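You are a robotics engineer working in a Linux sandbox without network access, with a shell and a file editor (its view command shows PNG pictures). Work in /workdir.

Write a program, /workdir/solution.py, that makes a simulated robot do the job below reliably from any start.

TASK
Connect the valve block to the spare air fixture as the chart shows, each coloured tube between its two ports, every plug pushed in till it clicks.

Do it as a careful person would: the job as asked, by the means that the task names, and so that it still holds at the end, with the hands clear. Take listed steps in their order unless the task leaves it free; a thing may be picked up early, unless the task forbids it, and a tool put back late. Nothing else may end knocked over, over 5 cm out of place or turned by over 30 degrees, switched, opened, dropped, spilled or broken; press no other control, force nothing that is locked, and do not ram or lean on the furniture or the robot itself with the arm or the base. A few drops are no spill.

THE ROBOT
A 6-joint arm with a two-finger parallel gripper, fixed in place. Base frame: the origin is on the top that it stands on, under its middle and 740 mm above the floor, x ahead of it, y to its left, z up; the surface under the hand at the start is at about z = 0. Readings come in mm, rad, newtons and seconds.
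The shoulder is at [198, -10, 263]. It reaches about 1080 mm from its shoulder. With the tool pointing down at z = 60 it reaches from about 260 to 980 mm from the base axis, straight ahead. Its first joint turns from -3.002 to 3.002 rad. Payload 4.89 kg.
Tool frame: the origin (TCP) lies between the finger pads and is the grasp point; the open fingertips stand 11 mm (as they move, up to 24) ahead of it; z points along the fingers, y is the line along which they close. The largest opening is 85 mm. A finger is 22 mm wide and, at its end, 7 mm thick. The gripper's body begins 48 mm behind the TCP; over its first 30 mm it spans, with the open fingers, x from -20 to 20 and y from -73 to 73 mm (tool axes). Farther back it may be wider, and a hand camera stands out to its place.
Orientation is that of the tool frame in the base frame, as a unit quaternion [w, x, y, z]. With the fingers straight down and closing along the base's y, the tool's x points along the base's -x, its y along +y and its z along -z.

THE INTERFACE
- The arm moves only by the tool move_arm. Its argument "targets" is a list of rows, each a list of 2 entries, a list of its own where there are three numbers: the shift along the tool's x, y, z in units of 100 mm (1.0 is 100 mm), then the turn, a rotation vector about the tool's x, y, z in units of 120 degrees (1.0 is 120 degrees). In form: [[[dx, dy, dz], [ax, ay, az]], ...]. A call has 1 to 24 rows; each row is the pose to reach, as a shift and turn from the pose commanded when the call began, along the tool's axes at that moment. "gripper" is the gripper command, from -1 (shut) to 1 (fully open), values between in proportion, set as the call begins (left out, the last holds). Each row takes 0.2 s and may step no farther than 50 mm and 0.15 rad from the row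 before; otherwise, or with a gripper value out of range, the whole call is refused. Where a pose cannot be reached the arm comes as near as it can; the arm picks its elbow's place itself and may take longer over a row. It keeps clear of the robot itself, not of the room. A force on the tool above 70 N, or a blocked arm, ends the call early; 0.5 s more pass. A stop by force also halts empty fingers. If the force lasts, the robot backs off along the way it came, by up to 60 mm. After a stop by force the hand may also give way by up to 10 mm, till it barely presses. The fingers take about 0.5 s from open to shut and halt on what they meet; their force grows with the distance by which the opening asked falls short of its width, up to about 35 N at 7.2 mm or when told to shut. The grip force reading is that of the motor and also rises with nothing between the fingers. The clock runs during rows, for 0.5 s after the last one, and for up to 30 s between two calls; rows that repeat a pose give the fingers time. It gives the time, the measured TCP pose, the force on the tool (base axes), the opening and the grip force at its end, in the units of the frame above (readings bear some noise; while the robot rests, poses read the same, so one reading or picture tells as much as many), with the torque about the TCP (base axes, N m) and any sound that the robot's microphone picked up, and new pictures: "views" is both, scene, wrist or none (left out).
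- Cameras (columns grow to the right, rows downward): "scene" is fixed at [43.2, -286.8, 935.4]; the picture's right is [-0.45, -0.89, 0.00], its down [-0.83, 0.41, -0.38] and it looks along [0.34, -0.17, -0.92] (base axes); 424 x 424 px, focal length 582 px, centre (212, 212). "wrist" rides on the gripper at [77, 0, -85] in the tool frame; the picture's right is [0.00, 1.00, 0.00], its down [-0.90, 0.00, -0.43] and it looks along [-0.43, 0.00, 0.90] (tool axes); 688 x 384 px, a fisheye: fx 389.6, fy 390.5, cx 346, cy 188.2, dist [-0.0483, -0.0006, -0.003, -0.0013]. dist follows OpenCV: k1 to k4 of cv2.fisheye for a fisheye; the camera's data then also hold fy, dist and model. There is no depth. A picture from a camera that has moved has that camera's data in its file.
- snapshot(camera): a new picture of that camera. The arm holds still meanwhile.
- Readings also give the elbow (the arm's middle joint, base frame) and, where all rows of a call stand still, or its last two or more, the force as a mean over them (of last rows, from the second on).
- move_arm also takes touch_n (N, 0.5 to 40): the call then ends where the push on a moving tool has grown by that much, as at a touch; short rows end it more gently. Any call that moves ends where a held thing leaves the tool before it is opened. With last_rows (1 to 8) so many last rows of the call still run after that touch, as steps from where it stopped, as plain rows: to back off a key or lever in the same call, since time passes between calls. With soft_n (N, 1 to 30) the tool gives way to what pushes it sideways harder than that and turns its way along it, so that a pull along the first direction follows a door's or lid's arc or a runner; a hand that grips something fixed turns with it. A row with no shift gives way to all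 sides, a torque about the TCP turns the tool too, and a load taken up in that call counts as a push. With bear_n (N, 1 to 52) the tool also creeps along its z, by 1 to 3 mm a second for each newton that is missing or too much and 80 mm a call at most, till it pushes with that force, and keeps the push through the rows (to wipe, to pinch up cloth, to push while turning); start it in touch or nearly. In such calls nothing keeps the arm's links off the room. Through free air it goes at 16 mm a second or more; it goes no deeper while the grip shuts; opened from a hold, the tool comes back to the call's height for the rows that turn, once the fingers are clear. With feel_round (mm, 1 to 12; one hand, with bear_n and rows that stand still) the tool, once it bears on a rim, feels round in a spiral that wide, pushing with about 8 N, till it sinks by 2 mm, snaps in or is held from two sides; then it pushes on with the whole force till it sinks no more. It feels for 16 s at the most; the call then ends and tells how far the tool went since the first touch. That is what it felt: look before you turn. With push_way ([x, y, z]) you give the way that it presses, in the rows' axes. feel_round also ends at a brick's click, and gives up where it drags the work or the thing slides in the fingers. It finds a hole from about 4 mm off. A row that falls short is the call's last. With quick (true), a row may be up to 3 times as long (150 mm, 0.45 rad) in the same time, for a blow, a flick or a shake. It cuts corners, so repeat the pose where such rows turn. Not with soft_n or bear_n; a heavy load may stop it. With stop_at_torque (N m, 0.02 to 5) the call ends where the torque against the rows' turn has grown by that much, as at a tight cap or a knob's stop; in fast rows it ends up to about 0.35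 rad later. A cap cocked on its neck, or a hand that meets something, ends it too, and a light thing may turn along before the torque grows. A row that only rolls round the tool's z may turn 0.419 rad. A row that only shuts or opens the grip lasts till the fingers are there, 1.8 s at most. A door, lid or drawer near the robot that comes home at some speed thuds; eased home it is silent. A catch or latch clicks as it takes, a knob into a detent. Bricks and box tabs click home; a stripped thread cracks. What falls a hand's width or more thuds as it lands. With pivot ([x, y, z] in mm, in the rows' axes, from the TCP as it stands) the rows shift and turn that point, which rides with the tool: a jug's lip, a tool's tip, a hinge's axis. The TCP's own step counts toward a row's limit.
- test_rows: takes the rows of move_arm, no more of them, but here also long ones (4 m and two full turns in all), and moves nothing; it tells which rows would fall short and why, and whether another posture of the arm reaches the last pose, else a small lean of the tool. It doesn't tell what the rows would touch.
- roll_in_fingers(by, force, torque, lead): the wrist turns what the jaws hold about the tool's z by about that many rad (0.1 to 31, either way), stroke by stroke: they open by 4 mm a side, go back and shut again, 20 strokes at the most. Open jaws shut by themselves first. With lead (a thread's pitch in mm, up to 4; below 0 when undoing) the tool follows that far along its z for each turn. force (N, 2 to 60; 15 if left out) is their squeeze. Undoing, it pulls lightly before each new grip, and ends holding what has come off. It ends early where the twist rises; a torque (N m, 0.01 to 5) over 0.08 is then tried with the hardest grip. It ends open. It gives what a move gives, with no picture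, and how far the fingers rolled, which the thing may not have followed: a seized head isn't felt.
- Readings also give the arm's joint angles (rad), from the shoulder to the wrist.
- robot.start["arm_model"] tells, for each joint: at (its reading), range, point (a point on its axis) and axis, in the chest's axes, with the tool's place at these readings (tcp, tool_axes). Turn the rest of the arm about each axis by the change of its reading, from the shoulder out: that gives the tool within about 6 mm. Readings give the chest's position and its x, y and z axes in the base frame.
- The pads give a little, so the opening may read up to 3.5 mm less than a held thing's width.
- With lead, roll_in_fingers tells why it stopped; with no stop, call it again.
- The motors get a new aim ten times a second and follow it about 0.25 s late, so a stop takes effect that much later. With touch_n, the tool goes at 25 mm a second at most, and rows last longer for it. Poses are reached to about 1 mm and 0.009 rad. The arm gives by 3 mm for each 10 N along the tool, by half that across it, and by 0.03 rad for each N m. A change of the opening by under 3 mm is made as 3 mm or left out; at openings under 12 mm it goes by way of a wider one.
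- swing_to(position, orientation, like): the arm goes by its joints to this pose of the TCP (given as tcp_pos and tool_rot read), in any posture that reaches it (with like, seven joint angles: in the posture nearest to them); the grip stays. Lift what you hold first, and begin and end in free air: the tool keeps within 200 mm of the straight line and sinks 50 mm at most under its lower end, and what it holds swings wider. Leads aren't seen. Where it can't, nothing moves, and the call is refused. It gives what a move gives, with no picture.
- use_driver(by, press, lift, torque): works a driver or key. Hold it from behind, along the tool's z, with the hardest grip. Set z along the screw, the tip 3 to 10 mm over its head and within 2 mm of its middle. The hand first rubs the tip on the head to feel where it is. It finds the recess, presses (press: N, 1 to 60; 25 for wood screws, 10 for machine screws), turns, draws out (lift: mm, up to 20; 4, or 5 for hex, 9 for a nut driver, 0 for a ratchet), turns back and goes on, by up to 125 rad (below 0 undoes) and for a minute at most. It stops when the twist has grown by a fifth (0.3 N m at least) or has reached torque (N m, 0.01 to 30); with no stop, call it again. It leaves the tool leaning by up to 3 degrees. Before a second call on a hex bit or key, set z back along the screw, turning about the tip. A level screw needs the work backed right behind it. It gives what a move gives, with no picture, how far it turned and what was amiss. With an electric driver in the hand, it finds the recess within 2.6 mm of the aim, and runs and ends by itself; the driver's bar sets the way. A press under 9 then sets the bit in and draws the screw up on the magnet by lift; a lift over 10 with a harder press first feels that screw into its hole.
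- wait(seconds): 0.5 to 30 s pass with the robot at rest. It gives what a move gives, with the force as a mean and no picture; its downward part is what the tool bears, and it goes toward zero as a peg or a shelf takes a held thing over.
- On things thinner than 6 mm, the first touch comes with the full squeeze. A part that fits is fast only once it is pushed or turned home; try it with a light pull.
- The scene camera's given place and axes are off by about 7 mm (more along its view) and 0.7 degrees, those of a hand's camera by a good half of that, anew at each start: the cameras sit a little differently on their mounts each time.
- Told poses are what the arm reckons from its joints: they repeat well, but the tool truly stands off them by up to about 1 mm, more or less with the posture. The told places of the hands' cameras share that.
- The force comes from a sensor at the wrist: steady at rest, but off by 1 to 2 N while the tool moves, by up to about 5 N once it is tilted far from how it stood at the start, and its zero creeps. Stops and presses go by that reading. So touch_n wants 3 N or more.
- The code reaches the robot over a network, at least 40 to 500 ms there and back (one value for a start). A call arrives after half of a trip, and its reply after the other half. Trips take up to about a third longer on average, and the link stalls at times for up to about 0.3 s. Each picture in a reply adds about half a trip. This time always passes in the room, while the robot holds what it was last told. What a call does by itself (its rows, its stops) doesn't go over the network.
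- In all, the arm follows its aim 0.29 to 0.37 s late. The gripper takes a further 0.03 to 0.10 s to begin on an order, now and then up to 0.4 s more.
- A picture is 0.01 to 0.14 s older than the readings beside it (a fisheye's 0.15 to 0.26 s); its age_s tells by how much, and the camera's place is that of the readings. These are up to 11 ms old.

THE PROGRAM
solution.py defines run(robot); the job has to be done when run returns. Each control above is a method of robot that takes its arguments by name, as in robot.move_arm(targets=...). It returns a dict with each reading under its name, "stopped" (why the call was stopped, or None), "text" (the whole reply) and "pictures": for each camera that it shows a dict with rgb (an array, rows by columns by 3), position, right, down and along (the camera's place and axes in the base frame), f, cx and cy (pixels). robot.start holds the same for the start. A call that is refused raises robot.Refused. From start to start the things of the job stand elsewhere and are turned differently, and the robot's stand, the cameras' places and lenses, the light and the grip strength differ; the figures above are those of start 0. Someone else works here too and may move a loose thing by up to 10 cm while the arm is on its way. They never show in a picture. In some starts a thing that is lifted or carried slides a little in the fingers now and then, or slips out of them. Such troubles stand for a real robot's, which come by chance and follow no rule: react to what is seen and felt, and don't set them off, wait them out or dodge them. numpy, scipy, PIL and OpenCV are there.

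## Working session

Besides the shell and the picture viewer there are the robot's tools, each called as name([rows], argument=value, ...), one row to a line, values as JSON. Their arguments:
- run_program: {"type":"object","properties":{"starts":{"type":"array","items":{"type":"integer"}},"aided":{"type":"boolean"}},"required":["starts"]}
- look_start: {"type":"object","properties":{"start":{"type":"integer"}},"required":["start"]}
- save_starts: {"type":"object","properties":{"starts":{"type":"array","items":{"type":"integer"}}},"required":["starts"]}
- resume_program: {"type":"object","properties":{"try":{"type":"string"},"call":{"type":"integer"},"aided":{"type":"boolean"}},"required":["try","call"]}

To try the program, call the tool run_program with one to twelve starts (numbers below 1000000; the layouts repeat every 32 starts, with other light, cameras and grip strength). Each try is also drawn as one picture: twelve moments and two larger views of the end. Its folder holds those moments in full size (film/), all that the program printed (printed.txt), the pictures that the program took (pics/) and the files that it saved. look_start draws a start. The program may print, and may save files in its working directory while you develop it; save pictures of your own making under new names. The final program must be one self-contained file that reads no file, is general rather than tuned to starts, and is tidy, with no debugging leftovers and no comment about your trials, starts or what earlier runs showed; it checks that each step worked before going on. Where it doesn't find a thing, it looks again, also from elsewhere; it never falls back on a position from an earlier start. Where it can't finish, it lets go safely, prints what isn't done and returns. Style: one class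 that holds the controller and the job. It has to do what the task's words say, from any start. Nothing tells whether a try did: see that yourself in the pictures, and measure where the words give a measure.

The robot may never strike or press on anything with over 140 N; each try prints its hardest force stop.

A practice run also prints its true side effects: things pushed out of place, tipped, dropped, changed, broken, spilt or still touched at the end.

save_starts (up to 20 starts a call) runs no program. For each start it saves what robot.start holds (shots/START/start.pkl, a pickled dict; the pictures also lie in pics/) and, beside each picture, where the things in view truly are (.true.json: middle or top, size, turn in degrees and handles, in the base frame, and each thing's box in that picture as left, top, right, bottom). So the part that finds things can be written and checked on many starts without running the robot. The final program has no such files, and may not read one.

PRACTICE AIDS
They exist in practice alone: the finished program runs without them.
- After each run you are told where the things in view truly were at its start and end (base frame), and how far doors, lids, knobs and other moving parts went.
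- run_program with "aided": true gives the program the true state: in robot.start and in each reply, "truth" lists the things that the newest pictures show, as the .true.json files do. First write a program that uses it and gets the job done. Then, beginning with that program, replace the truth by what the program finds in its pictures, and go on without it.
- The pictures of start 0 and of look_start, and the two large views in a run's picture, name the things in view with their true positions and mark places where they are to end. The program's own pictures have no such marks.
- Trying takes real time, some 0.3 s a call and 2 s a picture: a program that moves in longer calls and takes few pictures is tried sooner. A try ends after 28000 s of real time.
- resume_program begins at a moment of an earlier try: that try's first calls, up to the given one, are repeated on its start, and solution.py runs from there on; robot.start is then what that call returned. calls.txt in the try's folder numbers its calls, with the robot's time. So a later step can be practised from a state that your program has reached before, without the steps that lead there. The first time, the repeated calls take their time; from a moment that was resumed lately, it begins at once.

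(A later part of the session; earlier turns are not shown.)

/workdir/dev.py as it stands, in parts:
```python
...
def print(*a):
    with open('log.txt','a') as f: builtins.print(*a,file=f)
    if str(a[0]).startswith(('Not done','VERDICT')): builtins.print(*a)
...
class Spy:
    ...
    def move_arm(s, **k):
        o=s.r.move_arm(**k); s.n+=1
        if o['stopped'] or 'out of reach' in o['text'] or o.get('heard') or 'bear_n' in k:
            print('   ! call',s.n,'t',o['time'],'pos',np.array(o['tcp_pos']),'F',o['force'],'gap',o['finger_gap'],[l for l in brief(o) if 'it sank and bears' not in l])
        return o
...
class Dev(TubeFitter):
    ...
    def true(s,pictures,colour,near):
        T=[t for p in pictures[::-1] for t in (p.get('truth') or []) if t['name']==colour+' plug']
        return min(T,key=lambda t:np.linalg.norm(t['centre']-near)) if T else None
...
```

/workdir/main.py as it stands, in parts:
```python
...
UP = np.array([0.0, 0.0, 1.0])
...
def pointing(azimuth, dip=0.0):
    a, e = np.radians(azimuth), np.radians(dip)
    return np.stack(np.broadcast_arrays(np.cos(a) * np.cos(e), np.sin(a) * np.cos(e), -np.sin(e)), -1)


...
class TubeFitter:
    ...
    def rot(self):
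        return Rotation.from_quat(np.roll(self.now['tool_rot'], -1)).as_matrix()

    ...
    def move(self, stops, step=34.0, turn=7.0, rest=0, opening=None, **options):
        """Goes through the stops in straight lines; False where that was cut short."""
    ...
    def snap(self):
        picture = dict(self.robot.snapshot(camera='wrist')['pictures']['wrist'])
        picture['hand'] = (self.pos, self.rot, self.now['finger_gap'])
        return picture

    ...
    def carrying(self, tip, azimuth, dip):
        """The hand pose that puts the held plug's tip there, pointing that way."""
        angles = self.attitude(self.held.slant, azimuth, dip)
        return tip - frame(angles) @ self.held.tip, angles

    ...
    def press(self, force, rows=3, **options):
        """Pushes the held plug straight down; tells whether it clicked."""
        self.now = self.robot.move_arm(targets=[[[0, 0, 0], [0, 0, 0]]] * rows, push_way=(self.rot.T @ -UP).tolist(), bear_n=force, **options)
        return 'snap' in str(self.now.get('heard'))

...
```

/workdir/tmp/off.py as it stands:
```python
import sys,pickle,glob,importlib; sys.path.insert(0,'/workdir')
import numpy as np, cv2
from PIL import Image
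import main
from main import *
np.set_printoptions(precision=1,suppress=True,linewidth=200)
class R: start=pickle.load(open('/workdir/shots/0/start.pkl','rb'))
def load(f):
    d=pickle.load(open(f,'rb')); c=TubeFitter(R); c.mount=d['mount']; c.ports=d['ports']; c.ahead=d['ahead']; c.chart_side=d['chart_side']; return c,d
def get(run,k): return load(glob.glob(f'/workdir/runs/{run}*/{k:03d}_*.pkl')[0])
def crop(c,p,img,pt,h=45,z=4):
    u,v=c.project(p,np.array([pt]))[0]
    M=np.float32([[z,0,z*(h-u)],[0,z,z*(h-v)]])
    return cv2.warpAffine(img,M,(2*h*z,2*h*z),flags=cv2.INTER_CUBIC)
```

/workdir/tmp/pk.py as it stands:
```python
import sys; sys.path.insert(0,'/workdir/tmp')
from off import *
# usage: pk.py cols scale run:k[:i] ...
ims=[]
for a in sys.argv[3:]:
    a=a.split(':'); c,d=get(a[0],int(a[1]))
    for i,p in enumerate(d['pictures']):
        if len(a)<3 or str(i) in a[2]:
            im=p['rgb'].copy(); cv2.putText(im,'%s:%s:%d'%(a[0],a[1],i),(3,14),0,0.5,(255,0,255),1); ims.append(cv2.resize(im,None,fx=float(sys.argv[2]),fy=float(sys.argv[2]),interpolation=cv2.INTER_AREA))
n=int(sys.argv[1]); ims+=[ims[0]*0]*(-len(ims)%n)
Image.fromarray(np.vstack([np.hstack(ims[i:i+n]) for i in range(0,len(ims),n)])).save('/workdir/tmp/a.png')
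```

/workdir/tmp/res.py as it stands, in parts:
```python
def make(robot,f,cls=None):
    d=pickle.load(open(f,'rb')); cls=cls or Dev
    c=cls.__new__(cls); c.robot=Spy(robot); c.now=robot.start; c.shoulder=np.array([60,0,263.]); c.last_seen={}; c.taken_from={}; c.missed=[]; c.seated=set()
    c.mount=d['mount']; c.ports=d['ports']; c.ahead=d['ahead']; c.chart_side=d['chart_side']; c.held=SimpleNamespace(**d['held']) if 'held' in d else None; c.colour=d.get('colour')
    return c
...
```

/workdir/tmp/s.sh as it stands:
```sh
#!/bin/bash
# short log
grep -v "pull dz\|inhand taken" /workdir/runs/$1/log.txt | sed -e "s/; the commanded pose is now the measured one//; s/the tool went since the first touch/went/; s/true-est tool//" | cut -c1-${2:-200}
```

```bash
cd /workdir; tmp/s.sh 030_start5 165 | sed -n '3,62p'
```

```text
chart {'red': (1, 0), 'blue': (3, 1), 'yellow': (0, 2), 'black': (4, 3), 'white': (2, 4)} 13.0
== first white n 18 t 43.9
  find 3 white 330.0 n 25  1.00 [ 432. -290.    6.  343.    0.] err [-1.4  1.7  0.2] dip 0 | 0.98 [ 173. -214.    6.  164.    0.] err [1.3 1.9 0.2] dip 0 
    plan [ 173. -214.    6.  164.    0.] None
  find 4 white 40.0 n 34  1.00 [ 433. -290.    6.  343.   -0.] err [-0.7  1.4  0.2] dip 0 
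  take True n 40 slant 52.0 kind (52.0, 0, 0.0) depth 5.3 open 24.0 clut 0.0 gap 13.9 [15.  -0.  37.6]
    inhand over n 47  [ 0.7 -0.3  2.6] tilt 1 est 0
   ! call 50 t 119.9 pos [ 269.4 -557.1   78.1] F [-2.2, -2.2, 1.0] gap 13.6 ['went: [1.7, 1.2, -11.6]']
   ! call 51 t 122.5 pos [ 269.1 -557.8   75.3] F [-3.2, -0.7, 27.0] gap 13.3 []
   ! call 52 t 125.1 pos [ 269.  -557.9   75.2] F [-3.0, 0.9, 33.4] gap 13.3 []
   ! call 56 t 139.1 pos [ 260.5 -560.1   70.4] F [-2.9, -0.5, 1.7] gap 12.4 ['went: [-7.1, -2.4, -12.2]']
   ! call 60 t 154.9 pos [ 270.3 -555.4   77.6] F [-2.4, -0.8, 1.9] gap 12.1 ['went: [1.9, 2.9, -5.0]']
   ! call 61 t 157.4 pos [ 270.1 -555.8   76.5] F [-1.8, 2.9, 24.6] gap 12.1 []
   ! call 62 t 160.0 pos [ 270.1 -555.9   76.3] F [-1.6, 4.6, 31.7] gap 12.1 []
   ! call 66 t 174.0 pos [ 271.5 -554.2   76.7] F [-2.3, -0.3, 2.1] gap 12.1 ['went: [2.7, 3.5, -4.8]']
  push False n 67 az 230 tip-port [5.3 5.8 9.3] ang [230.   55.9   0.1]
  LAY LOOSE ('white', array([ 459.4, -298.4,    6.2]), np.float64(-17.224311711126404))
   ! call 71 t 193.4 pos [ 273.1 -241.4  199.6] F [-0.6, 0.7, -0.2] gap 12.4 ["out of reach, approached as far as the arm can: row 1 (row 1: the arm would meet the r
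   ! call 72 t 194.6 pos [ 273.1 -241.4  199.6] F [-0.3, 1.0, 0.0] gap 12.4 ["out of reach, approached as far as the arm can: row 1 (row 1: the arm would meet the ro
   ! call 73 t 196.2 pos [ 273.  -241.4  199.6] F [-0.9, 1.0, -0.4] gap 21.2 ['heard: thud']
== first white n 75 t 199.6
  find 6 white 330.0 n 82  0.98 [ 163. -221.    6.  143.   -0.] err [0.8 1.8 0.2] dip 0 | 0.96 [ 409. -319.   12.    8.    5.] err [-0.1  3.1  5.1] dip 4 
    plan [ 163. -221.    6.  143.   -0.] None
    plan [ 409. -319.   12.    8.    5.] 21.9
  find 7 white 40.0 n 90  0.94 [ 410. -321.    6.  370.   -0.] err [0.6 1.2 0.2] dip -1 
    plan [ 410. -321.    6.  370.   -0.] 8.1
  ASIDE white
    plan [ 163. -221.    6.  143.   -0.] None
    plan [ 409. -319.   12.    8.    5.] 22.6
  find 8 white 40.0 n 106  0.97 [ 409. -321.    6.  370.   -0.] err [0.2 1.5 0.2] dip -1 
    plan [ 409. -321.    6.  370.   -0.] 9.8
   ! call 110 t 263.9 pos [ 404.8 -322.6   31.2] F [-1.0, 1.4, 2.9] gap 24.5 ['stopped in row 8: the force on the tool changed by as much as was asked; the commanded
  take False n 112 slant 60.0 kind (60.0, 0, 0.0) depth 5.3 open 24.0 clut 9.8 gap 24.5 
== first white n 112 t 267.8
  find 9 white 330.0 n 119  0.99 [ 163. -221.    6.  143.   -0.] err [0.9 1.6 0.2] dip 0 | 0.98 [ 408. -320.   12.   13.  -16.] err [-1.4  2.3  8.5] dip 15 
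    plan [ 163. -221.    6.  143.   -0.] None
    plan [ 408. -320.   12.   13.  -16.] 25.9
  find 10 white 40.0 n 127  0.97 [ 409. -321.    6.  369.   -0.] err [0.3 0.8 0.2] dip -1 
    plan [ 409. -321.    6.  369.   -0.] 9.6
  ASIDE white
    plan [ 163. -221.    6.  143.   -0.] None
    plan [ 408. -320.   12.   13.  -16.] 27.2
  find 11 white 40.0 n 143  0.96 [ 409. -321.    6.  370.   -0.] err [0.3 1.2 0.2] dip -1 
    plan [ 409. -321.    6.  370.   -0.] 10.9
   ! call 147 t 332.7 pos [ 403.8 -323.2   31.3] F [-1.0, 0.8, 3.2] gap 24.0 ['stopped in row 8: the force on the tool changed by as much as was asked; the commanded
  take False n 149 slant 60.0 kind (60.0, 0, 0.0) depth 5.3 open 24.0 clut 10.9 gap 24.0 
== first white n 149 t 336.5
  find 12 white 330.0 n 156  1.00 [ 164. -221.    8.  143.   -2.] err [1.2 1.6 2.1] dip 2 | 0.97 [ 408. -321.   12.   13.  -18.] err [-1.7  1.9  8.1] dip 17 
    plan [ 164. -221.    8.  143.   -2.] None
    plan [ 408. -321.   12.   13.  -18.] 25.7
  find 13 white 40.0 n 164  0.97 [ 409. -321.    6.  369.   -0.] err [-0.   0.8  0.2] dip -1 
    plan [ 409. -321.    6.  369.   -0.] 10.3
  ASIDE white
    plan [ 164. -221.    8.  143.   -2.] None
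    plan [ 408. -321.   12.   13.  -18.] 27.6
  find 14 white 40.0 n 180  0.97 [ 409. -321.    6.  369.   -0.] err [0.  0.7 0.2] dip -1 
    plan [ 409. -321.    6.  369.   -0.] 12.3
  take False n 186 slant 75.0 kind (75.0, 0, 0.0) depth 5.3 open 24.0 clut 12.3 gap 24.0 
== first white n 186 t 406.1
  find 15 white 330.0 n 193  0.99 [ 163. -221.    6.  143.   -0.] err [0.9 1.7 0.2] dip 0 | 0.98 [ 408. -321.   11.    8.   12.] err [-1.6  1.3  3.4] dip 11 
```

```bash
cd /workdir; tmp/s.sh 030_start5 150 | sed -n '63,$p' | grep -v "plan \|  find\|pull" | awk '/== first white/{w=1} /== first (red|yellow|blue|black)/{w=0} {print}' | cut -c1-135 | grep -v "inhand\|^== \|ASIDE" | head -75; python tmp/pk.py 2 0.9 030_start5:7:1 030_start5:6:1
```

```text
  take False n 223 slant 110.0 kind (110.0, 0, 0.0) depth 5.3 open 24.0 clut 12.8 gap 24.5 
  take False n 260 slant 60.0 kind (60.0, 0, 0.0) depth 5.3 open 24.0 clut 10.7 gap 24.0 
   ! call 296 t 612.4 pos [ 403.3 -323.6   31.4] F [-0.9, 1.2, 3.3] gap 23.6 ['stopped in row 8: the force on the tool changed by as mu
  take False n 298 slant -60.0 kind (-60.0, 0, 0.0) depth 5.3 open 24.0 clut 9.4 gap 23.6 
   ! call 334 t 689.8 pos [ 415.2 -320.8   31.5] F [0.4, 0.5, 2.2] gap 24.5 ['stopped in row 8: the force on the tool changed by as muc
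  take False n 336 slant -120.0 kind (-120.0, 0, 0.0) depth 5.3 open 24.0 clut 9.5 gap 24.5 
  take False n 373 slant 75.0 kind (75.0, 0, 0.0) depth 5.3 open 24.0 clut 12.3 gap 24.5 
   ! call 408 t 830.3 pos [ 403.4 -323.4   31.3] F [-0.5, 1.3, 3.6] gap 23.6 ['stopped in row 8: the force on the tool changed by as mu
  take False n 410 slant 60.0 kind (60.0, 0, 0.0) depth 5.3 open 24.0 clut 10.0 gap 23.6 
  take True n 431 slant 45.0 kind (45.0, 0, 0.0) depth 5.3 open 24.0 clut 0.0 gap 13.9 [12.4  0.  40. ]
   ! call 441 t 899.5 pos [ 261.  -515.5   72.6] F [-1.6, 0.1, 1.2] gap 13.9 ['went: [-1.4, -0.8, -15.1]', 'heard: snap']
  push True n 442 az 200 tip-port [  1.   -0.5 -15.6] ang [199.7  50.3  -0.3]
  take True n 458 slant 35.0 kind (35.0, 0, 0.0) depth 10.0 open 24.0 clut 0.0 gap 13.6 [10.3  0.  38.6]
   ! call 465 t 953.5 pos [ 400.  -468.7   78. ] F [1.3, -0.2, 0.2] gap 12.4 ['went: [2.4, 0.5, -11.2]', 'heard: snap']
  push True n 466 az 15 tip-port [ -0.5  -0.9 -16. ] ang [15.2 39.   0.3]
  take True n 490 slant 45.0 kind (45.0, 0, 0.0) depth 5.3 open 24.0 clut 0.0 gap 13.9 [12.7 -0.  40.4]
   ! call 499 t 1020.6 pos [ 261.5 -478.1   82.4] F [-0.9, -0.6, 0.4] gap 13.9 ['went: [-0.9, -1.5, -10.8]']
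   ! call 500 t 1023.2 pos [ 260.9 -478.3   73.1] F [-3.5, 3.5, 18.7] gap 13.9 ['heard: snap']
  push True n 503 az 195 tip-port [  0.4  -0.9 -16.4] ang [194.7  47.9  -0.5]
  take True n 519 slant 35.0 kind (35.0, 0, 0.0) depth 10.0 open 24.0 clut 0.0 gap 13.6 [11.6  0.  37.5]
   ! call 527 t 1084.1 pos [ 398.3 -548.7   79.5] F [1.1, -0.9, 2.0] gap 12.4 ['went: [2.2, -1.3, -13.5]', 'heard: snap']
  push True n 528 az -15 tip-port [ -0.1  -1.4 -14.5] ang [-14.4  38.3   0.2]
  take True n 552 slant 45.0 kind (45.0, 0, 0.0) depth 5.3 open 24.0 clut 0.0 gap 13.9 [12.2  0.  39.9]
   ! call 562 t 1158.8 pos [ 260.5 -574.9   71. ] F [-0.1, 1.0, 1.2] gap 13.9 ['went: [-2.6, -1.8, -19.4]', 'heard: snap']
  push True n 563 az 162 tip-port [  2.7  -3.  -15.8] ang [162.2  53.2   0.5]
  take True n 579 slant 35.0 kind (35.0, 0, 0.0) depth 10.0 open 24.0 clut 0.2 gap 13.6 [11.3  0.  38.4]
   ! call 587 t 1216.1 pos [ 396.7 -506.    84.2] F [3.7, -1.5, -4.2] gap 13.6 ['went: [0.0, -1.6, -12.1]']
   ! call 588 t 1218.7 pos [ 397.7 -506.    81.1] F [-1.1, 7.6, 25.4] gap 13.6 ['heard: snap']
  push True n 593 az 15 tip-port [ -1.8  -1.4 -13.2] ang [15.4 37.5  1.1]
  take True n 617 slant 45.0 kind (45.0, 0, 0.0) depth 5.3 open 24.0 clut 0.0 gap 13.9 [12.   0.  40.2]
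   ! call 627 t 1298.0 pos [ 259.9 -611.5   70.9] F [-1.2, 0.5, 1.1] gap 13.9 ['went: [-1.6, -0.6, -17.4]', 'heard: snap']
  push True n 628 az 165 tip-port [  3.   -2.8 -15.7] ang [165.1  53.5   0.6]
  take True n 644 slant 35.0 kind (35.0, 0, 0.0) depth 10.0 open 24.0 clut 0.0 gap 13.9 [11.3  0.  38.2]
   ! call 651 t 1352.8 pos [ 398.7 -576.7   80.4] F [2.7, 0.1, 1.7] gap 13.9 ['went: [1.8, -0.8, -15.1]', 'heard: snap']
  push True n 652 az 15 tip-port [ -0.7  -1.4 -13.5] ang [14.8 39.2 -0.4]
inspect n 662 t 1370.3 struck set()
  take True n 682 slant 45.0 kind (45.0, 0, 0.0) depth 5.3 open 24.0 clut 0.0 gap 13.9 [11.9 -0.  39.6]
   ! call 691 t 1426.3 pos [ 268.8 -557.2   92.2] F [-0.8, 1.1, 3.7] gap 13.9 ['stopped in row 4: the force on the tool changed by as m
   ! call 692 t 1435.8 pos [ 269.5 -556.9   84.9] F [-1.9, 0.1, 1.7] gap 12.4 ['went: [0.6, 0.4, -6.7]']
   ! call 693 t 1438.4 pos [ 269.2 -557.2   83.8] F [-0.8, 3.3, 25.6] gap 12.4 []
   ! call 694 t 1441.0 pos [ 268.9 -557.8   82.7] F [-2.7, 5.7, 32.9] gap 12.4 []
   ! call 696 t 1444.5 pos [ 269.3 -557.1   86.9] F [-2.7, 1.8, 8.8] gap 12.1 ['stopped in row 3: the force on the tool changed by as m
  push False n 696 az 230 tip-port [ 1.7  1.1 -2.1] ang [231.3  46.8   0.7]
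  LAY LOOSE ('white', array([ 436.2, -317.6,    6.2]), np.float64(8.519910067285252))
   ! call 699 t 1459.1 pos [ 205.4 -352.2  260.4] F [-0.5, 0.4, 0.1] gap 12.4 ["out of reach, approached as far as the arm can: row 18 
   ! call 700 t 1460.3 pos [ 205.4 -352.1  260.4] F [-0.7, 0.6, 0.0] gap 12.4 ["out of reach, approached as far as the arm can: row 1 (
   ! call 701 t 1461.9 pos [ 205.3 -352.1  260.3] F [-0.3, 0.0, 0.2] gap 21.2 ['heard: thud']
   ! call 702 t 1463.1 pos [ 205.3 -352.1  260.3] F [-0.2, 0.4, 0.0] gap 21.2 ["out of reach, approached as far as the arm can: row 1 (
  take True n 727 slant 45.0 kind (45.0, 0, 0.0) depth 5.3 open 24.0 clut 0.0 gap 13.9 [12.4  0.  39.9]
   ! call 736 t 1533.6 pos [ 268.6 -555.6   85. ] F [-1.5, 0.3, 2.1] gap 12.1 ['went: [0.1, 1.6, -7.5]']
   ! call 737 t 1536.2 pos [ 268.3 -556.2   83.8] F [-1.0, 6.2, 25.5] gap 12.1 []
   ! call 738 t 1538.8 pos [ 268.  -556.5   82.8] F [-1.0, 7.8, 32.8] gap 12.1 []
   ! call 740 t 1542.4 pos [ 268.7 -555.6   87.7] F [-0.3, 0.7, 6.1] gap 12.1 ['stopped in row 3: the force on the tool changed by as m
  push False n 740 az 230 tip-port [ 1.3  1.1 -2.3] ang [229.7  45.5   1.4]
  LAY LOOSE ('white', array([  75.6, -325.8,    6.2]), np.float64(190.10231177339267))
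  take True n 774 slant 52.0 kind (52.0, 0, 0.0) depth 7.5 open 24.0 clut 0.0 gap 13.9 [17.6 -0.  36.7]
   ! call 783 t 1636.3 pos [ 268.4 -556.    87.1] F [-2.1, 2.3, 3.5] gap 13.9 ['went: [-0.8, 0.1, -5.4]']
   ! call 784 t 1638.9 pos [ 268.1 -556.1   85. ] F [-1.2, 6.1, 25.8] gap 13.9 []
   ! call 785 t 1641.5 pos [ 268.1 -556.2   84.8] F [-3.2, 6.7, 31.6] gap 13.9 []
   ! call 789 t 1657.1 pos [ 269.  -554.9   85.8] F [-1.2, 1.0, 2.3] gap 13.9 ['went: [-0.4, 1.3, -4.7]']
   ! call 790 t 1659.7 pos [ 268.6 -555.3   84.9] F [-0.8, 5.3, 25.3] gap 13.9 []
   ! call 791 t 1662.4 pos [ 268.5 -555.4   84.3] F [-3.1, 7.1, 31.9] gap 13.9 []
   ! call 795 t 1680.6 pos [ 268.6 -554.3   85.7] F [-0.6, 0.8, 1.9] gap 13.6 ['went: [-1.1, 1.6, -4.2]']
   ! call 796 t 1683.2 pos [ 267.9 -554.6   84.8] F [-1.8, 5.0, 24.1] gap 13.6 []
   ! call 797 t 1685.8 pos [ 267.7 -554.9   83.2] F [-3.6, 6.9, 33.1] gap 12.4 []
   ! call 801 t 1705.3 pos [ 267.8 -555.3   84.8] F [-1.7, 0.8, 2.4] gap 12.1 ['went: [-1.7, 0.3, -4.3]']
   ! call 802 t 1707.9 pos [ 267.6 -555.7   82.7] F [-1.0, 4.9, 24.0] gap 12.1 []
   ! call 803 t 1710.5 pos [ 267.3 -555.7   82.3] F [-1.5, 7.0, 33.1] gap 12.1 []
  push False n 804 az 230 tip-port [1.7 1.2 0.2] ang [235.7  55.7   6.4]
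  LAY LOOSE ('white', array([  78.5, -324.9,    3.7]), np.float64(199.1511168543617))
  take True n 859 slant 75.0 kind (75.0, 0, 0.0) depth 10.0 open 24.0 clut 0.0 gap 12.4 [27.4 -0.  24. ]
  LAY LOOSE ('white', array([ 129.8, -713.2,    0. ]), np.float64(179.93144228795308))
  take True n 890 slant 45.0 kind (45.0, 0, 0.0) depth 5.3 open 24.0 clut 0.0 gap 13.9 [12.2  0.  39.9]
   ! call 898 t 1882.4 pos [ 268.3 -556.9   93.6] F [-1.0, 0.9, 1.5] gap 13.9 ['stopped in row 4: the force on the tool changed by as m
   ! call 899 t 1892.2 pos [ 268.4 -554.8   85.8] F [-0.4, 1.2, 3.4] gap 13.6 ['went: [0.1, 2.4, -7.5]']
```

View /workdir/tmp/a.png

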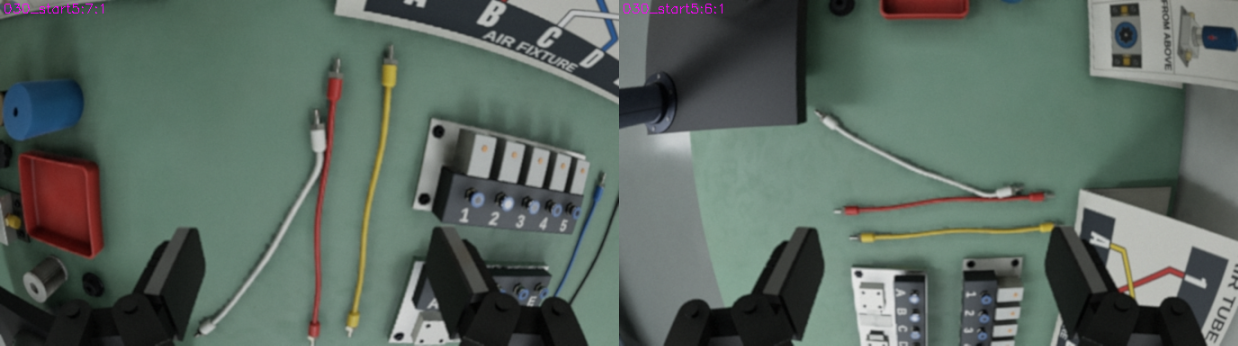

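```bash
cd /workdir; head -2 runs/030_start5/log.txt | cut -c1-200; python - <<'EOF'
import pickle
d=pickle.load(open('runs/030_start5/005_hand.pkl','rb')); d.pop('pictures'); pickle.dump(d,open('tmp/st5.pkl','wb')); print(d['held'],d['ports'][0,2])
EOF
cat > tmp/e6.py <<'EOF'

def tr(c,tag):
    p=c.snap(); t=c.true([p],c.colour,c.tip)
    print(tag,'tip-port',c.tip-c.ports[0,2],'true',t and (t['centre'],t.get('tilt')),'F',c.now['force'],'T',c.now['wrist_torque'],c.now['finger_gap'],c.now.get('heard'))
def run(robot):
    c=make(robot,'/workdir/tmp/st5.pkl'); tr(c,'before')
    c.press(20.,feel_round=4.); tr(c,'felt')
    c.press(26.,rows=8); tr(c,'26')
    c.press(34.,rows=8); tr(c,'34')
EOF
cat main.py dev.py tmp/res.py tmp/e6.py > solution.py
```

```text
survey True [-0.8 -0.1 -3.9  0.1 -0.2 -0. ] [[280.02350187679764, -543.413596385622, 53.18653571994023], [384.5349050056947, -543.607096073936, 57.43129474743131]] -0.1
chart None None
{'slant': 52.0, 'tip': array([15.89395005,  0.        , 36.38926736])} [ 280.02350188 -543.41359639   53.18653572]
```

resume_program(try="030_start5", call=49, aided=true)

```text
start 5: the program ran to its end; ended at 129 s after 7 calls; force stops 0; side effects: white tube a is still touched; picture: runs/031_start5/film.png
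truly, at the start (base frame, mm): red air tube middle [323.0, -340.0, 4.0]; red plug middle [467.0, -331.0, 6.0], turned -86.0 degrees; red plug middle [180.0, -353.0, 6.0], turned -86.0 degrees; blue air tube middle [268.0, -698.0, 4.0]; blue plug middle [412.0, -710.0, 6.0], turned -96.0 degrees; blue plug middle [125.0, -682.0, 6.0], turned -96.0 degrees; yellow air tube middle [345.0, -385.0, 4.0]; yellow plug middle [489.0, -379.0, 6.0], turned -87.0 degrees; yellow plug middle [201.0, -395.0, 6.0], turned -87.0 degrees; black air tube middle [308.0, -764.0, 4.0]; black plug middle [451.0, -785.0, 6.0], turned -99.0 degrees; black plug middle [166.0, -739.0, 6.0], turned -99.0 degrees; white air tube middle [303.0, -252.0, 4.0]; white plug middle [441.0, -294.0, 6.0], turned -106.0 degrees; white plug middle [164.0, -214.0, 6.0], turned -106.0 degrees
truly, at the end (base frame, mm): red air tube middle [323.0, -340.0, 4.0]; red plug middle [467.0, -331.0, 6.0], turned -86.0 degrees; red plug middle [180.0, -353.0, 6.0], turned -86.0 degrees; blue air tube middle [268.0, -698.0, 4.0]; blue plug middle [412.0, -710.0, 6.0], turned -96.0 degrees; yellow air tube middle [345.0, -385.0, 4.0]; yellow plug middle [489.0, -379.0, 6.0], turned -87.0 degrees; yellow plug middle [201.0, -395.0, 6.0], turned -87.0 degrees; black air tube middle [308.0, -764.0, 4.0]; black plug middle [451.0, -785.0, 6.0], turned -99.0 degrees; white air tube middle [341.0, -464.0, 71.0]; white plug middle [280.0, -545.0, 59.0], turned 154.0 degrees; white plug middle [411.0, -358.0, 10.0], turned 144.0 degrees; tube chart middle [626.0, -531.0, 133.0], turned -90.0 degrees
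```

```bash
cd /workdir; R=$(ls runs | tail -1); tmp/s.sh $R 190;  python - <<EOF
import cv2,glob,numpy as np
f=sorted(glob.glob('runs/$R/pics/*wrist.png'))[-4:]
cv2.imwrite('tmp/a.png',np.hstack([cv2.resize(cv2.imread(x)[120:300,280:410],None,fx=2.4,fy=2.4,interpolation=cv2.INTER_CUBIC) for x in f]))
EOF
```

```text
before tip-port [ 0.1 -0.7  1.8] true ([281.0, -543.0, 73.0], 1) F [-2.2, -1.0, 0.1] T [0.12, -0.1, -0.18] 13.9 None
   ! call 2 t 122.1 pos [ 267.3 -560.9   69.7] F [-2.4, -1.0, 1.9] gap 13.9 ['went: [-0.5, -3.0, -20.0]', 'heard: snap']
felt tip-port [  1.7   1.4 -15.3] true ([280.0, -545.0, 59.0], 2) F [-2.4, -1.0, 1.9] T [0.12, -0.15, -0.32] 13.9 snap
   ! call 4 t 125.1 pos [ 266.4 -561.9   67.1] F [-3.5, -0.9, 23.7] gap 13.9 []
26 tip-port [  1.1   0.6 -17.7] true ([280.0, -545.0, 59.0], 1) F [-3.5, -0.9, 23.7] T [0.4, -0.31, -0.33] 13.9 None
   ! call 6 t 128.2 pos [ 265.1 -563.9   62.2] F [-6.4, -1.7, 32.9] gap 13.6 []
34 tip-port [ -0.1  -1.5 -22.5] true ([280.0, -545.0, 59.0], 2) F [-6.4, -1.7, 32.9] T [0.37, -0.46, -0.22] 13.6 None
```

View /workdir/tmp/a.png

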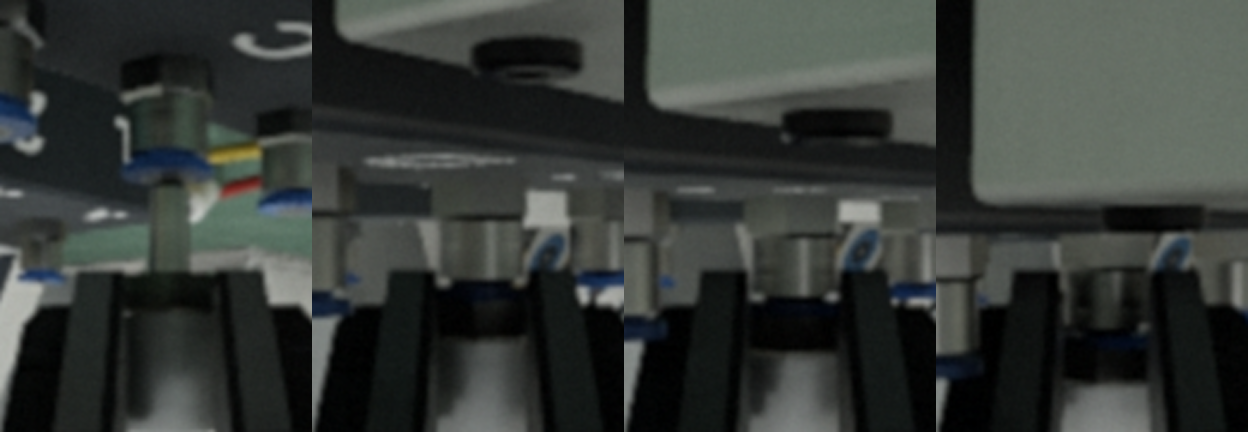

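```bash
cd /workdir; cat > tmp/e6.py <<'EOF'

def tr(c,tag,port,true=True):
    t=true and c.true([c.snap()],c.colour,c.tip)
    print(tag,'tip-port',c.tip-port,c.angles,'true',t and (t['centre'],t.get('tilt')),'F',c.now['force'],c.now['finger_gap'],c.now.get('heard'))
def shove(c,port,unloaded,targets):
    for target in targets:
        want=unloaded+target*UP
        shift=c.rot.T@(np.array(c.now['force'])-want)*[.15,.15,.3]
        c.now=c.robot.r.move_arm(targets=[[(shift/100).tolist(),[0,0,0]]]*3); c.robot.n+=1
        tr(c,'   step %d'%target,port,False)
        if 'snap' in str(c.now.get('heard')): return True
def run(robot):
    c=make(robot,'/workdir/tmp/st5.pkl'); port=c.ports[0,2]; unloaded=np.array(c.now['force']); tr(c,'before',port)
    for k,(force,off) in enumerate(((9.,(0,0)),(9.,(1.5,2)),(12.,(-2,0)))):
        c.move([c.carrying(port+[*off,10],230.,90.)],step=3.,rest=2); c.move([c.carrying(port+[*off,1.5],230.,90.)],step=3.,rest=1,touch_n=5.)
        c.press(force,feel_round=4.); tr(c,'felt',port)
        shove(c,port,unloaded,(8,14,18,20,22,24,26,28,30)); tr(c,'end',port)
        c.move([(c.pos+25*UP,c.angles)],step=1.5)
EOF
cat main.py dev.py tmp/res.py tmp/e6.py > solution.py
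```

```text
(no output)
```

resume_program(try="030_start5", call=49, aided=true)

```text
start 5: the program ran to its end; ended at 216 s after 46 calls; force stops 0; side effects: white tube a is still touched; picture: runs/032_start5/film.png
truly, at the start (base frame, mm): red air tube middle [323.0, -340.0, 4.0]; red plug middle [467.0, -331.0, 6.0], turned -86.0 degrees; red plug middle [180.0, -353.0, 6.0], turned -86.0 degrees; blue air tube middle [268.0, -698.0, 4.0]; blue plug middle [412.0, -710.0, 6.0], turned -96.0 degrees; blue plug middle [125.0, -682.0, 6.0], turned -96.0 degrees; yellow air tube middle [345.0, -385.0, 4.0]; yellow plug middle [489.0, -379.0, 6.0], turned -87.0 degrees; yellow plug middle [201.0, -395.0, 6.0], turned -87.0 degrees; black air tube middle [308.0, -764.0, 4.0]; black plug middle [451.0, -785.0, 6.0], turned -99.0 degrees; black plug middle [166.0, -739.0, 6.0], turned -99.0 degrees; white air tube middle [303.0, -252.0, 4.0]; white plug middle [441.0, -294.0, 6.0], turned -106.0 degrees; white plug middle [164.0, -214.0, 6.0], turned -106.0 degrees
truly, at the end (base frame, mm): red air tube middle [323.0, -339.0, 4.0]; red plug middle [467.0, -331.0, 6.0], turned -87.0 degrees; red plug middle [180.0, -353.0, 6.0], turned -86.0 degrees; blue air tube middle [268.0, -698.0, 4.0]; blue plug middle [412.0, -710.0, 6.0], turned -96.0 degrees; yellow air tube middle [345.0, -385.0, 4.0]; yellow plug middle [489.0, -379.0, 6.0], turned -87.0 degrees; yellow plug middle [201.0, -395.0, 6.0], turned -87.0 degrees; black air tube middle [308.0, -764.0, 4.0]; black plug middle [451.0, -785.0, 6.0], turned -99.0 degrees; white air tube middle [342.0, -452.0, 79.0]; white plug middle [282.0, -541.0, 82.0], turned 170.0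 degrees; white plug middle [419.0, -355.0, 10.0], turned 134.0 degrees; tube chart middle [626.0, -531.0, 133.0], turned -90.0 degrees
```

```bash
cd /workdir; R=$(ls runs | tail -1); tmp/s.sh $R 150
```

```text
before tip-port [ 0.1 -0.7  1.8] [230.1  51.9   0.3] true ([281.0, -543.0, 73.0], 1) F [-2.2, -1.0, 0.1] 13.9 None
   ! call 4 t 123.6 pos [ 269.2 -557.8   83.3] F [-3.1, -0.1, 1.3] gap 13.9 ['went: [1.2, 0.2, -6.3]']
felt tip-port [ 1.   1.  -4.5] [231.   52.8  -0.8] true ([282.0, -543.0, 69.0], 8) F [-3.1, -0.1, 1.3] 13.9 None
   step 8 tip-port [ 1.1  0.9 -4.5] [230.8  53.   -0.8] true False F [-3.0, 0.6, 3.5] 13.9 None
   step 14 tip-port [ 1.   1.  -4.7] [230.9  53.1  -0.7] true False F [-3.9, -1.4, 11.0] 13.9 None
   step 18 tip-port [ 0.9  0.6 -6.1] [231.   53.   -0.6] true False F [-3.7, -1.9, 11.1] 13.9 None
   step 20 tip-port [ 1.   0.6 -6.3] [230.9  53.   -0.5] true False F [-4.2, -3.4, 13.8] 13.9 None
   step 22 tip-port [ 0.9  0.9 -6.4] [230.9  53.3  -0.5] true False F [-2.1, -2.4, 17.1] 13.9 None
   step 24 tip-port [ 1.1  1.1 -7.8] [230.7  53.2  -0.6] true False F [-1.9, -2.7, 18.3] 13.9 None
   step 26 tip-port [ 1.2  0.8 -9.1] [230.8  53.3  -0.8] true False F [-4.8, -1.8, 18.3] 13.6 None
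   step 28 tip-port [  1.1   1.1 -10.6] [230.6  53.3  -0.7] true False F [-4.5, -3.3, 20.0] 13.6 None
   step 30 tip-port [  0.8   0.6 -13.5] [230.8  53.1  -0.6] true False F [-4.3, -4.5, 16.3] 12.4 None
end tip-port [  0.8   0.6 -13.5] [230.8  53.1  -0.6] true ([281.0, -544.0, 65.0], 4) F [-4.3, -4.5, 16.3] 12.4 None
   ! call 19 t 165.4 pos [ 269.1 -556.3   77. ] F [-8.1, 2.1, 9.7] gap 12.1 ['went: [-0.4, -0.3, -1.4]']
felt tip-port [  2.3   1.7 -10.7] [226.2  53.3  -0.8] true ([282.0, -543.0, 68.0], 8) F [-8.1, 2.1, 9.7] 12.1 None
   step 8 tip-port [  2.4   1.6 -10.7] [226.4  53.2  -0.5] true False F [-4.7, 0.6, 6.9] 12.1 None
   step 14 tip-port [  2.4   1.6 -10.7] [226.5  53.2  -0.3] true False F [-5.5, -1.8, 8.8] 12.1 None
   step 18 tip-port [  2.4   1.6 -11. ] [226.6  53.4  -0.2] true False F [-3.2, -1.1, 14.5] 12.1 None
   step 20 tip-port [  2.3   1.8 -11.4] [226.6  53.5  -0.3] true False F [-5.2, -1.3, 17.5] 12.1 None
   step 22 tip-port [  2.3   1.9 -11.6] [226.7  53.7  -0.2] true False F [-2.9, -0.7, 18.1] 12.1 None
   step 24 tip-port [  2.3   1.7 -11.9] [226.6  53.6   0. ] true False F [-4.1, -2.8, 20.4] 12.1 None
   step 26 tip-port [  2.3   1.7 -12.1] [226.7  53.7   0.1] true False F [-3.9, -2.9, 23.0] 12.1 None
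   step 28 tip-port [  2.3   1.8 -12.3] [226.6  54.   -0.2] true False F [-5.3, -0.8, 23.0] 12.1 None
   step 30 tip-port [  2.3   1.4 -12.9] [226.8  54.    0.2] true False F [-2.1, -2.0, 25.5] 12.1 None
end tip-port [  2.3   1.4 -12.9] [226.8  54.    0.2] true ([281.0, -544.0, 66.0], 7) F [-2.1, -2.0, 25.5] 12.1 None
   ! call 34 t 196.4 pos [ 269.5 -556.3   76.6] F [-1.9, -0.8, 1.2] gap 12.1 ['went: [3.7, 1.9, -5.4]']
felt tip-port [  2.7   2.1 -10.9] [230.9  53.9   1.2] true ([282.0, -543.0, 68.0], 9) F [-1.9, -0.8, 1.2] 12.1 None
   step 8 tip-port [  2.7   2.1 -10.9] [230.9  53.9   1.2] true False F [-1.6, 0.3, 3.7] 12.1 None
   step 14 tip-port [  2.7   2.1 -10.9] [231.   53.8   1.4] true False F [-5.2, -2.3, 11.8] 12.1 None
   step 18 tip-port [  2.7   2.1 -11.3] [231.2  54.    1.6] true False F [-2.9, -1.5, 14.2] 12.1 None
   step 20 tip-port [  2.6   2.1 -11.7] [231.   53.9   1.3] true False F [-4.9, -1.5, 15.3] 12.1 None
   step 22 tip-port [  2.7   2.  -11.9] [231.1  54.2   1.6] true False F [-2.4, -0.1, 18.9] 12.1 None
   step 24 tip-port [  2.8   2.1 -11.9] [231.   54.3   1.5] true False F [-4.7, -0.4, 22.1] 12.1 None
   step 26 tip-port [  2.7   1.9 -12.1] [231.2  54.2   1.8] true False F [-3.6, -2.4, 24.3] 12.1 None
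   step 28 tip-port [  2.7   1.9 -12.1] [231.2  54.2   1.8] true False F [-3.9, -2.3, 24.0] 12.1 None
   step 30 tip-port [  2.9   2.  -12.1] [231.3  54.4   2. ] true False F [-1.4, -0.7, 27.9] 12.1 None
end tip-port [  2.9   2.  -12.1] [231.3  54.4   2. ] true ([281.0, -543.0, 67.0], 8) F [-1.4, -0.7, 27.9] 12.1 None
```

```bash
cd /workdir; cat > tmp/e6.py <<'EOF'

def tr(c,tag,port,true=True):
    t=true and c.true([c.snap()],c.colour,c.tip)
    print(tag,'tip-port',c.tip-port,c.angles,'true',t and (t['centre'],t.get('tilt')),'F',c.now['force'],c.now['finger_gap'],c.now.get('heard'))
def rock(c,port,az,steps):
    at=0.
    for force,off in steps:
        shift=c.rot.T@pointing(az)*(off-at); at=off
        c.now=c.robot.r.move_arm(targets=[[(shift/100*min(k/5,1)).tolist(),[0,0,0]] for k in range(1,8)],bear_n=force,push_way=(c.rot.T@-UP).tolist()); c.robot.n+=1
        tr(c,'   rock %d %.1f'%(force,off),port)
        if 'snap' in str(c.now.get('heard')): return True
def run(robot):
    c=make(robot,'/workdir/tmp/st5.pkl'); port=c.ports[0,2]
    for k,(force,off) in enumerate(((9.,(0,0)),(9.,(1.5,1.5)),(9.,(-4,-4)))):
        c.move([c.carrying(port+[*off,10],230.,90.)],step=3.,rest=2); c.move([c.carrying(port+[*off,1.5],230.,90.)],step=3.,rest=1,touch_n=5.)
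        c.press(force,feel_round=4.); tr(c,'felt',port)
        rock(c,port,230.,((17,0),(17,2.5),(17,-2.5),(19,4.5),(19,-4.5),(25,0),(25,3),(25,-3)))
        c.move([(c.pos+30*UP,c.angles)],step=1.5)
EOF
cat main.py dev.py tmp/res.py tmp/e6.py > solution.py
python - <<'EOF'
import re,glob,numpy as np
np.set_printoptions(precision=2,suppress=True)
D={}
for f in glob.glob('/workdir/runs/0[23]0_*/log.txt'):
    sl=None
    for l in open(f):
        m=re.search(r'take True n \d+ slant (\S+) kind .* depth (\S+)',l)
        if m: sl=float(m[1]); dp=float(m[2])
        m=re.search(r'inhand over.*\[(.*)\] tilt (\d+)',l)
        if m and sl:
            v=np.array(m[1].split(),float); s=np.radians(sl)
            D.setdefault((sl,dp),[]).append((v[0]*np.sin(s)+v[2]*np.cos(s), v[0]*np.cos(s)-v[2]*np.sin(s), v[1], float(m[2]))); sl=None
for k,v in sorted(D.items()):
    v=np.array(v); print(k,len(v),'median axial,lateral(cam side +),y,tilt',np.median(v,0),'p10',np.percentile(v,10,0),'p90',np.percentile(v,90,0))
EOF
```

```text
(28.0, 5.3) 1 median axial,lateral(cam side +),y,tilt [-0.88  0.47 -0.2   2.  ] p10 [-0.88  0.47 -0.2   2.  ] p90 [-0.88  0.47 -0.2   2.  ]
(28.0, 7.5) 1 median axial,lateral(cam side +),y,tilt [ 2.19 -0.14 -0.6   3.  ] p10 [ 2.19 -0.14 -0.6   3.  ] p90 [ 2.19 -0.14 -0.6   3.  ]
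(35.0, 5.3) 6 median axial,lateral(cam side +),y,tilt [ 0.29 -0.57 -0.3   3.  ] p10 [-1.   -4.48 -0.8   2.  ] p90 [5.23 0.79 0.3  8.  ]
(35.0, 7.5) 1 median axial,lateral(cam side +),y,tilt [ 1.39 -0.98  0.4   4.  ] p10 [ 1.39 -0.98  0.4   4.  ] p90 [ 1.39 -0.98  0.4   4.  ]
(35.0, 10.0) 58 median axial,lateral(cam side +),y,tilt [ 0.32 -0.95  0.05  4.  ] p10 [-3.56 -2.19 -0.6   3.  ] p90 [1.72 2.93 0.5  6.  ]
(45.0, 5.3) 60 median axial,lateral(cam side +),y,tilt [ 0.64 -1.2  -0.1   1.  ] p10 [-0.3  -2.14 -0.51  0.9 ] p90 [ 2.34 -0.28  0.61  3.  ]
(45.0, 7.5) 3 median axial,lateral(cam side +),y,tilt [ 3.68 -0.21 -0.4   1.  ] p10 [ 2.6  -0.38 -0.64  0.2 ] p90 [ 3.73  0.24 -0.32  1.  ]
(45.0, 10.0) 2 median axial,lateral(cam side +),y,tilt [ 2.83 -0.49 -0.9   3.  ] p10 [ 2.6  -0.55 -1.3   1.4 ] p90 [ 3.05 -0.44 -0.5   4.6 ]
(52.0, 5.3) 7 median axial,lateral(cam side +),y,tilt [ 0.41 -1.33  0.4   1.  ] p10 [-0.05 -1.95 -0.4   1.  ] p90 [ 2.77 -0.49  0.92  3.  ]
(52.0, 7.5) 1 median axial,lateral(cam side +),y,tilt [ 3.43 -1.63 -1.    1.  ] p10 [ 3.43 -1.63 -1.    1.  ] p90 [ 3.43 -1.63 -1.    1.  ]
```

resume_program(try="030_start5", call=49, aided=true)

```text
start 5: the program ran to its end; ended at 215 s after 45 calls; force stops 0; side effects: white tube a is still touched; picture: runs/033_start5/film.png
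truly, at the start (base frame, mm): red air tube middle [323.0, -340.0, 4.0]; red plug middle [467.0, -331.0, 6.0], turned -86.0 degrees; red plug middle [180.0, -353.0, 6.0], turned -86.0 degrees; blue air tube middle [268.0, -698.0, 4.0]; blue plug middle [412.0, -710.0, 6.0], turned -96.0 degrees; blue plug middle [125.0, -682.0, 6.0], turned -96.0 degrees; yellow air tube middle [345.0, -385.0, 4.0]; yellow plug middle [489.0, -379.0, 6.0], turned -87.0 degrees; yellow plug middle [201.0, -395.0, 6.0], turned -87.0 degrees; black air tube middle [308.0, -764.0, 4.0]; black plug middle [451.0, -785.0, 6.0], turned -99.0 degrees; black plug middle [166.0, -739.0, 6.0], turned -99.0 degrees; white air tube middle [303.0, -252.0, 4.0]; white plug middle [441.0, -294.0, 6.0], turned -106.0 degrees; white plug middle [164.0, -214.0, 6.0], turned -106.0 degrees
truly, at the end (base frame, mm): red air tube middle [323.0, -340.0, 4.0]; red plug middle [467.0, -331.0, 6.0], turned -86.0 degrees; red plug middle [180.0, -353.0, 6.0], turned -86.0 degrees; blue air tube middle [268.0, -698.0, 4.0]; blue plug middle [412.0, -710.0, 6.0], turned -96.0 degrees; yellow air tube middle [345.0, -385.0, 4.0]; yellow plug middle [489.0, -379.0, 6.0], turned -87.0 degrees; yellow plug middle [201.0, -395.0, 6.0], turned -87.0 degrees; black air tube middle [308.0, -764.0, 4.0]; black plug middle [451.0, -785.0, 6.0], turned -99.0 degrees; white air tube middle [342.0, -451.0, 80.0]; white plug middle [284.0, -540.0, 82.0], turned 170.0 degrees; white plug middle [416.0, -353.0, 10.0], turned 134.0 degrees; tube chart middle [626.0, -531.0, 133.0], turned -90.0 degrees
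```

```bash
cd /workdir; R=$(ls runs | tail -1); tmp/s.sh $R 150
```

```text
   ! call 3 t 120.8 pos [ 266.2 -560.5   79.9] F [-2.2, -1.4, 1.4] gap 13.9 ['went: [-1.6, -2.4, -9.7]']
felt tip-port [-1.4 -2.1 -7.9] [229.6  52.9  -0.4] true ([280.0, -545.0, 64.0], 0) F [-2.2, -1.4, 1.4] 13.9 None
   rock 17 0.0 tip-port [-1.3 -2.4 -9. ] [229.6  53.5  -0.5] true ([280.0, -545.0, 63.0], 1) F [-1.8, 1.7, 15.5] 13.9 None
   rock 17 2.5 tip-port [ -1.6  -2.8 -13.3] [229.5  53.7  -0.4] true ([280.0, -546.0, 59.0], 3) F [0.9, 3.1, 16.9] 13.9 snap
   ! call 9 t 132.2 pos [ 264.4 -561.9   99.7] F [-1.7, -0.2, -0.7] gap 13.9 ['heard: pop']
   ! call 12 t 154.6 pos [ 270.  -550.6   77.2] F [-1.7, -0.9, 1.6] gap 12.1 ['went: [0.2, 6.1, -11.4]']
felt tip-port [  3.2   7.1 -10.6] [228.3  53.    0.6] true ([285.0, -535.0, 66.0], 5) F [-1.7, -0.9, 1.6] 12.1 None
   rock 17 0.0 tip-port [  3.3   7.2 -10.7] [228.6  53.5   0.9] true ([285.0, -535.0, 66.0], 4) F [-1.6, 2.7, 16.8] 12.1 None
   rock 17 2.5 tip-port [  3.3   7.2 -10.5] [228.4  54.    0.7] true ([284.0, -535.0, 66.0], 4) F [2.2, 6.4, 18.4] 12.1 None
   rock 17 -2.5 tip-port [  3.3   7.1 -10.7] [228.4  53.2   0.9] true ([285.0, -535.0, 66.0], 5) F [-5.1, -1.1, 15.8] 12.1 None
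   rock 19 4.5 tip-port [  3.4   7.2 -10.5] [228.6  54.3   0.8] true ([284.0, -536.0, 66.0], 3) F [5.6, 10.7, 19.3] 12.1 None
   rock 19 -4.5 tip-port [  3.3   7.  -10.8] [228.6  52.9   1.2] true ([285.0, -535.0, 66.0], 5) F [-8.1, -4.1, 17.4] 12.1 None
   rock 25 0.0 tip-port [  3.4   7.1 -10.7] [228.6  53.8   1.2] true ([284.0, -535.0, 66.0], 4) F [-1.1, 4.4, 26.2] 12.1 None
   rock 25 3.0 tip-port [  3.3   7.2 -10.7] [228.5  54.1   0.8] true ([284.0, -535.0, 66.0], 4) F [2.0, 8.0, 24.8] 12.1 None
   rock 25 -3.0 tip-port [  3.3   7.1 -10.7] [228.6  53.4   1. ] true ([285.0, -535.0, 66.0], 4) F [-7.6, 0.8, 25.0] 12.1 None
   ! call 33 t 195.1 pos [ 267.3 -558.7   79.3] F [-1.4, -1.1, 0.7] gap 12.1 ['went: [3.3, 3.5, -5.2]']
felt tip-port [ 0.3 -0.4 -8.3] [230.8  53.5   1.1] true ([281.0, -543.0, 69.0], 7) F [-1.4, -1.1, 0.7] 12.1 None
   rock 17 0.0 tip-port [  0.3  -0.6 -10.6] [230.8  54.2   1. ] true ([281.0, -543.0, 66.0], 6) F [-1.9, 2.8, 16.1] 12.1 None
   rock 17 2.5 tip-port [ -0.1  -1.  -11.7] [230.8  54.4   1. ] true ([281.0, -544.0, 65.0], 4) F [-0.9, 6.0, 16.7] 12.1 None
   rock 17 -2.5 tip-port [ -0.2  -1.  -11.8] [231.   53.8   1.4] true ([281.0, -544.0, 65.0], 5) F [-5.8, -4.9, 14.6] 12.1 None
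   rock 19 4.5 tip-port [ -1.   -1.9 -14.3] [230.7  54.4   0.9] true ([280.0, -545.0, 63.0], 1) F [1.4, 6.6, 16.2] 12.1 None
   rock 19 -4.5 tip-port [ -0.9  -2.1 -18.4] [230.8  53.4   1.3] true ([280.0, -544.0, 59.0], 3) F [-12.2, -9.0, 16.4] 12.1 snap
   ! call 45 t 215.0 pos [ 270.4 -555.2   92.6] F [-1.8, -0.5, -0.7] gap 12.1 ['heard: pop']
```

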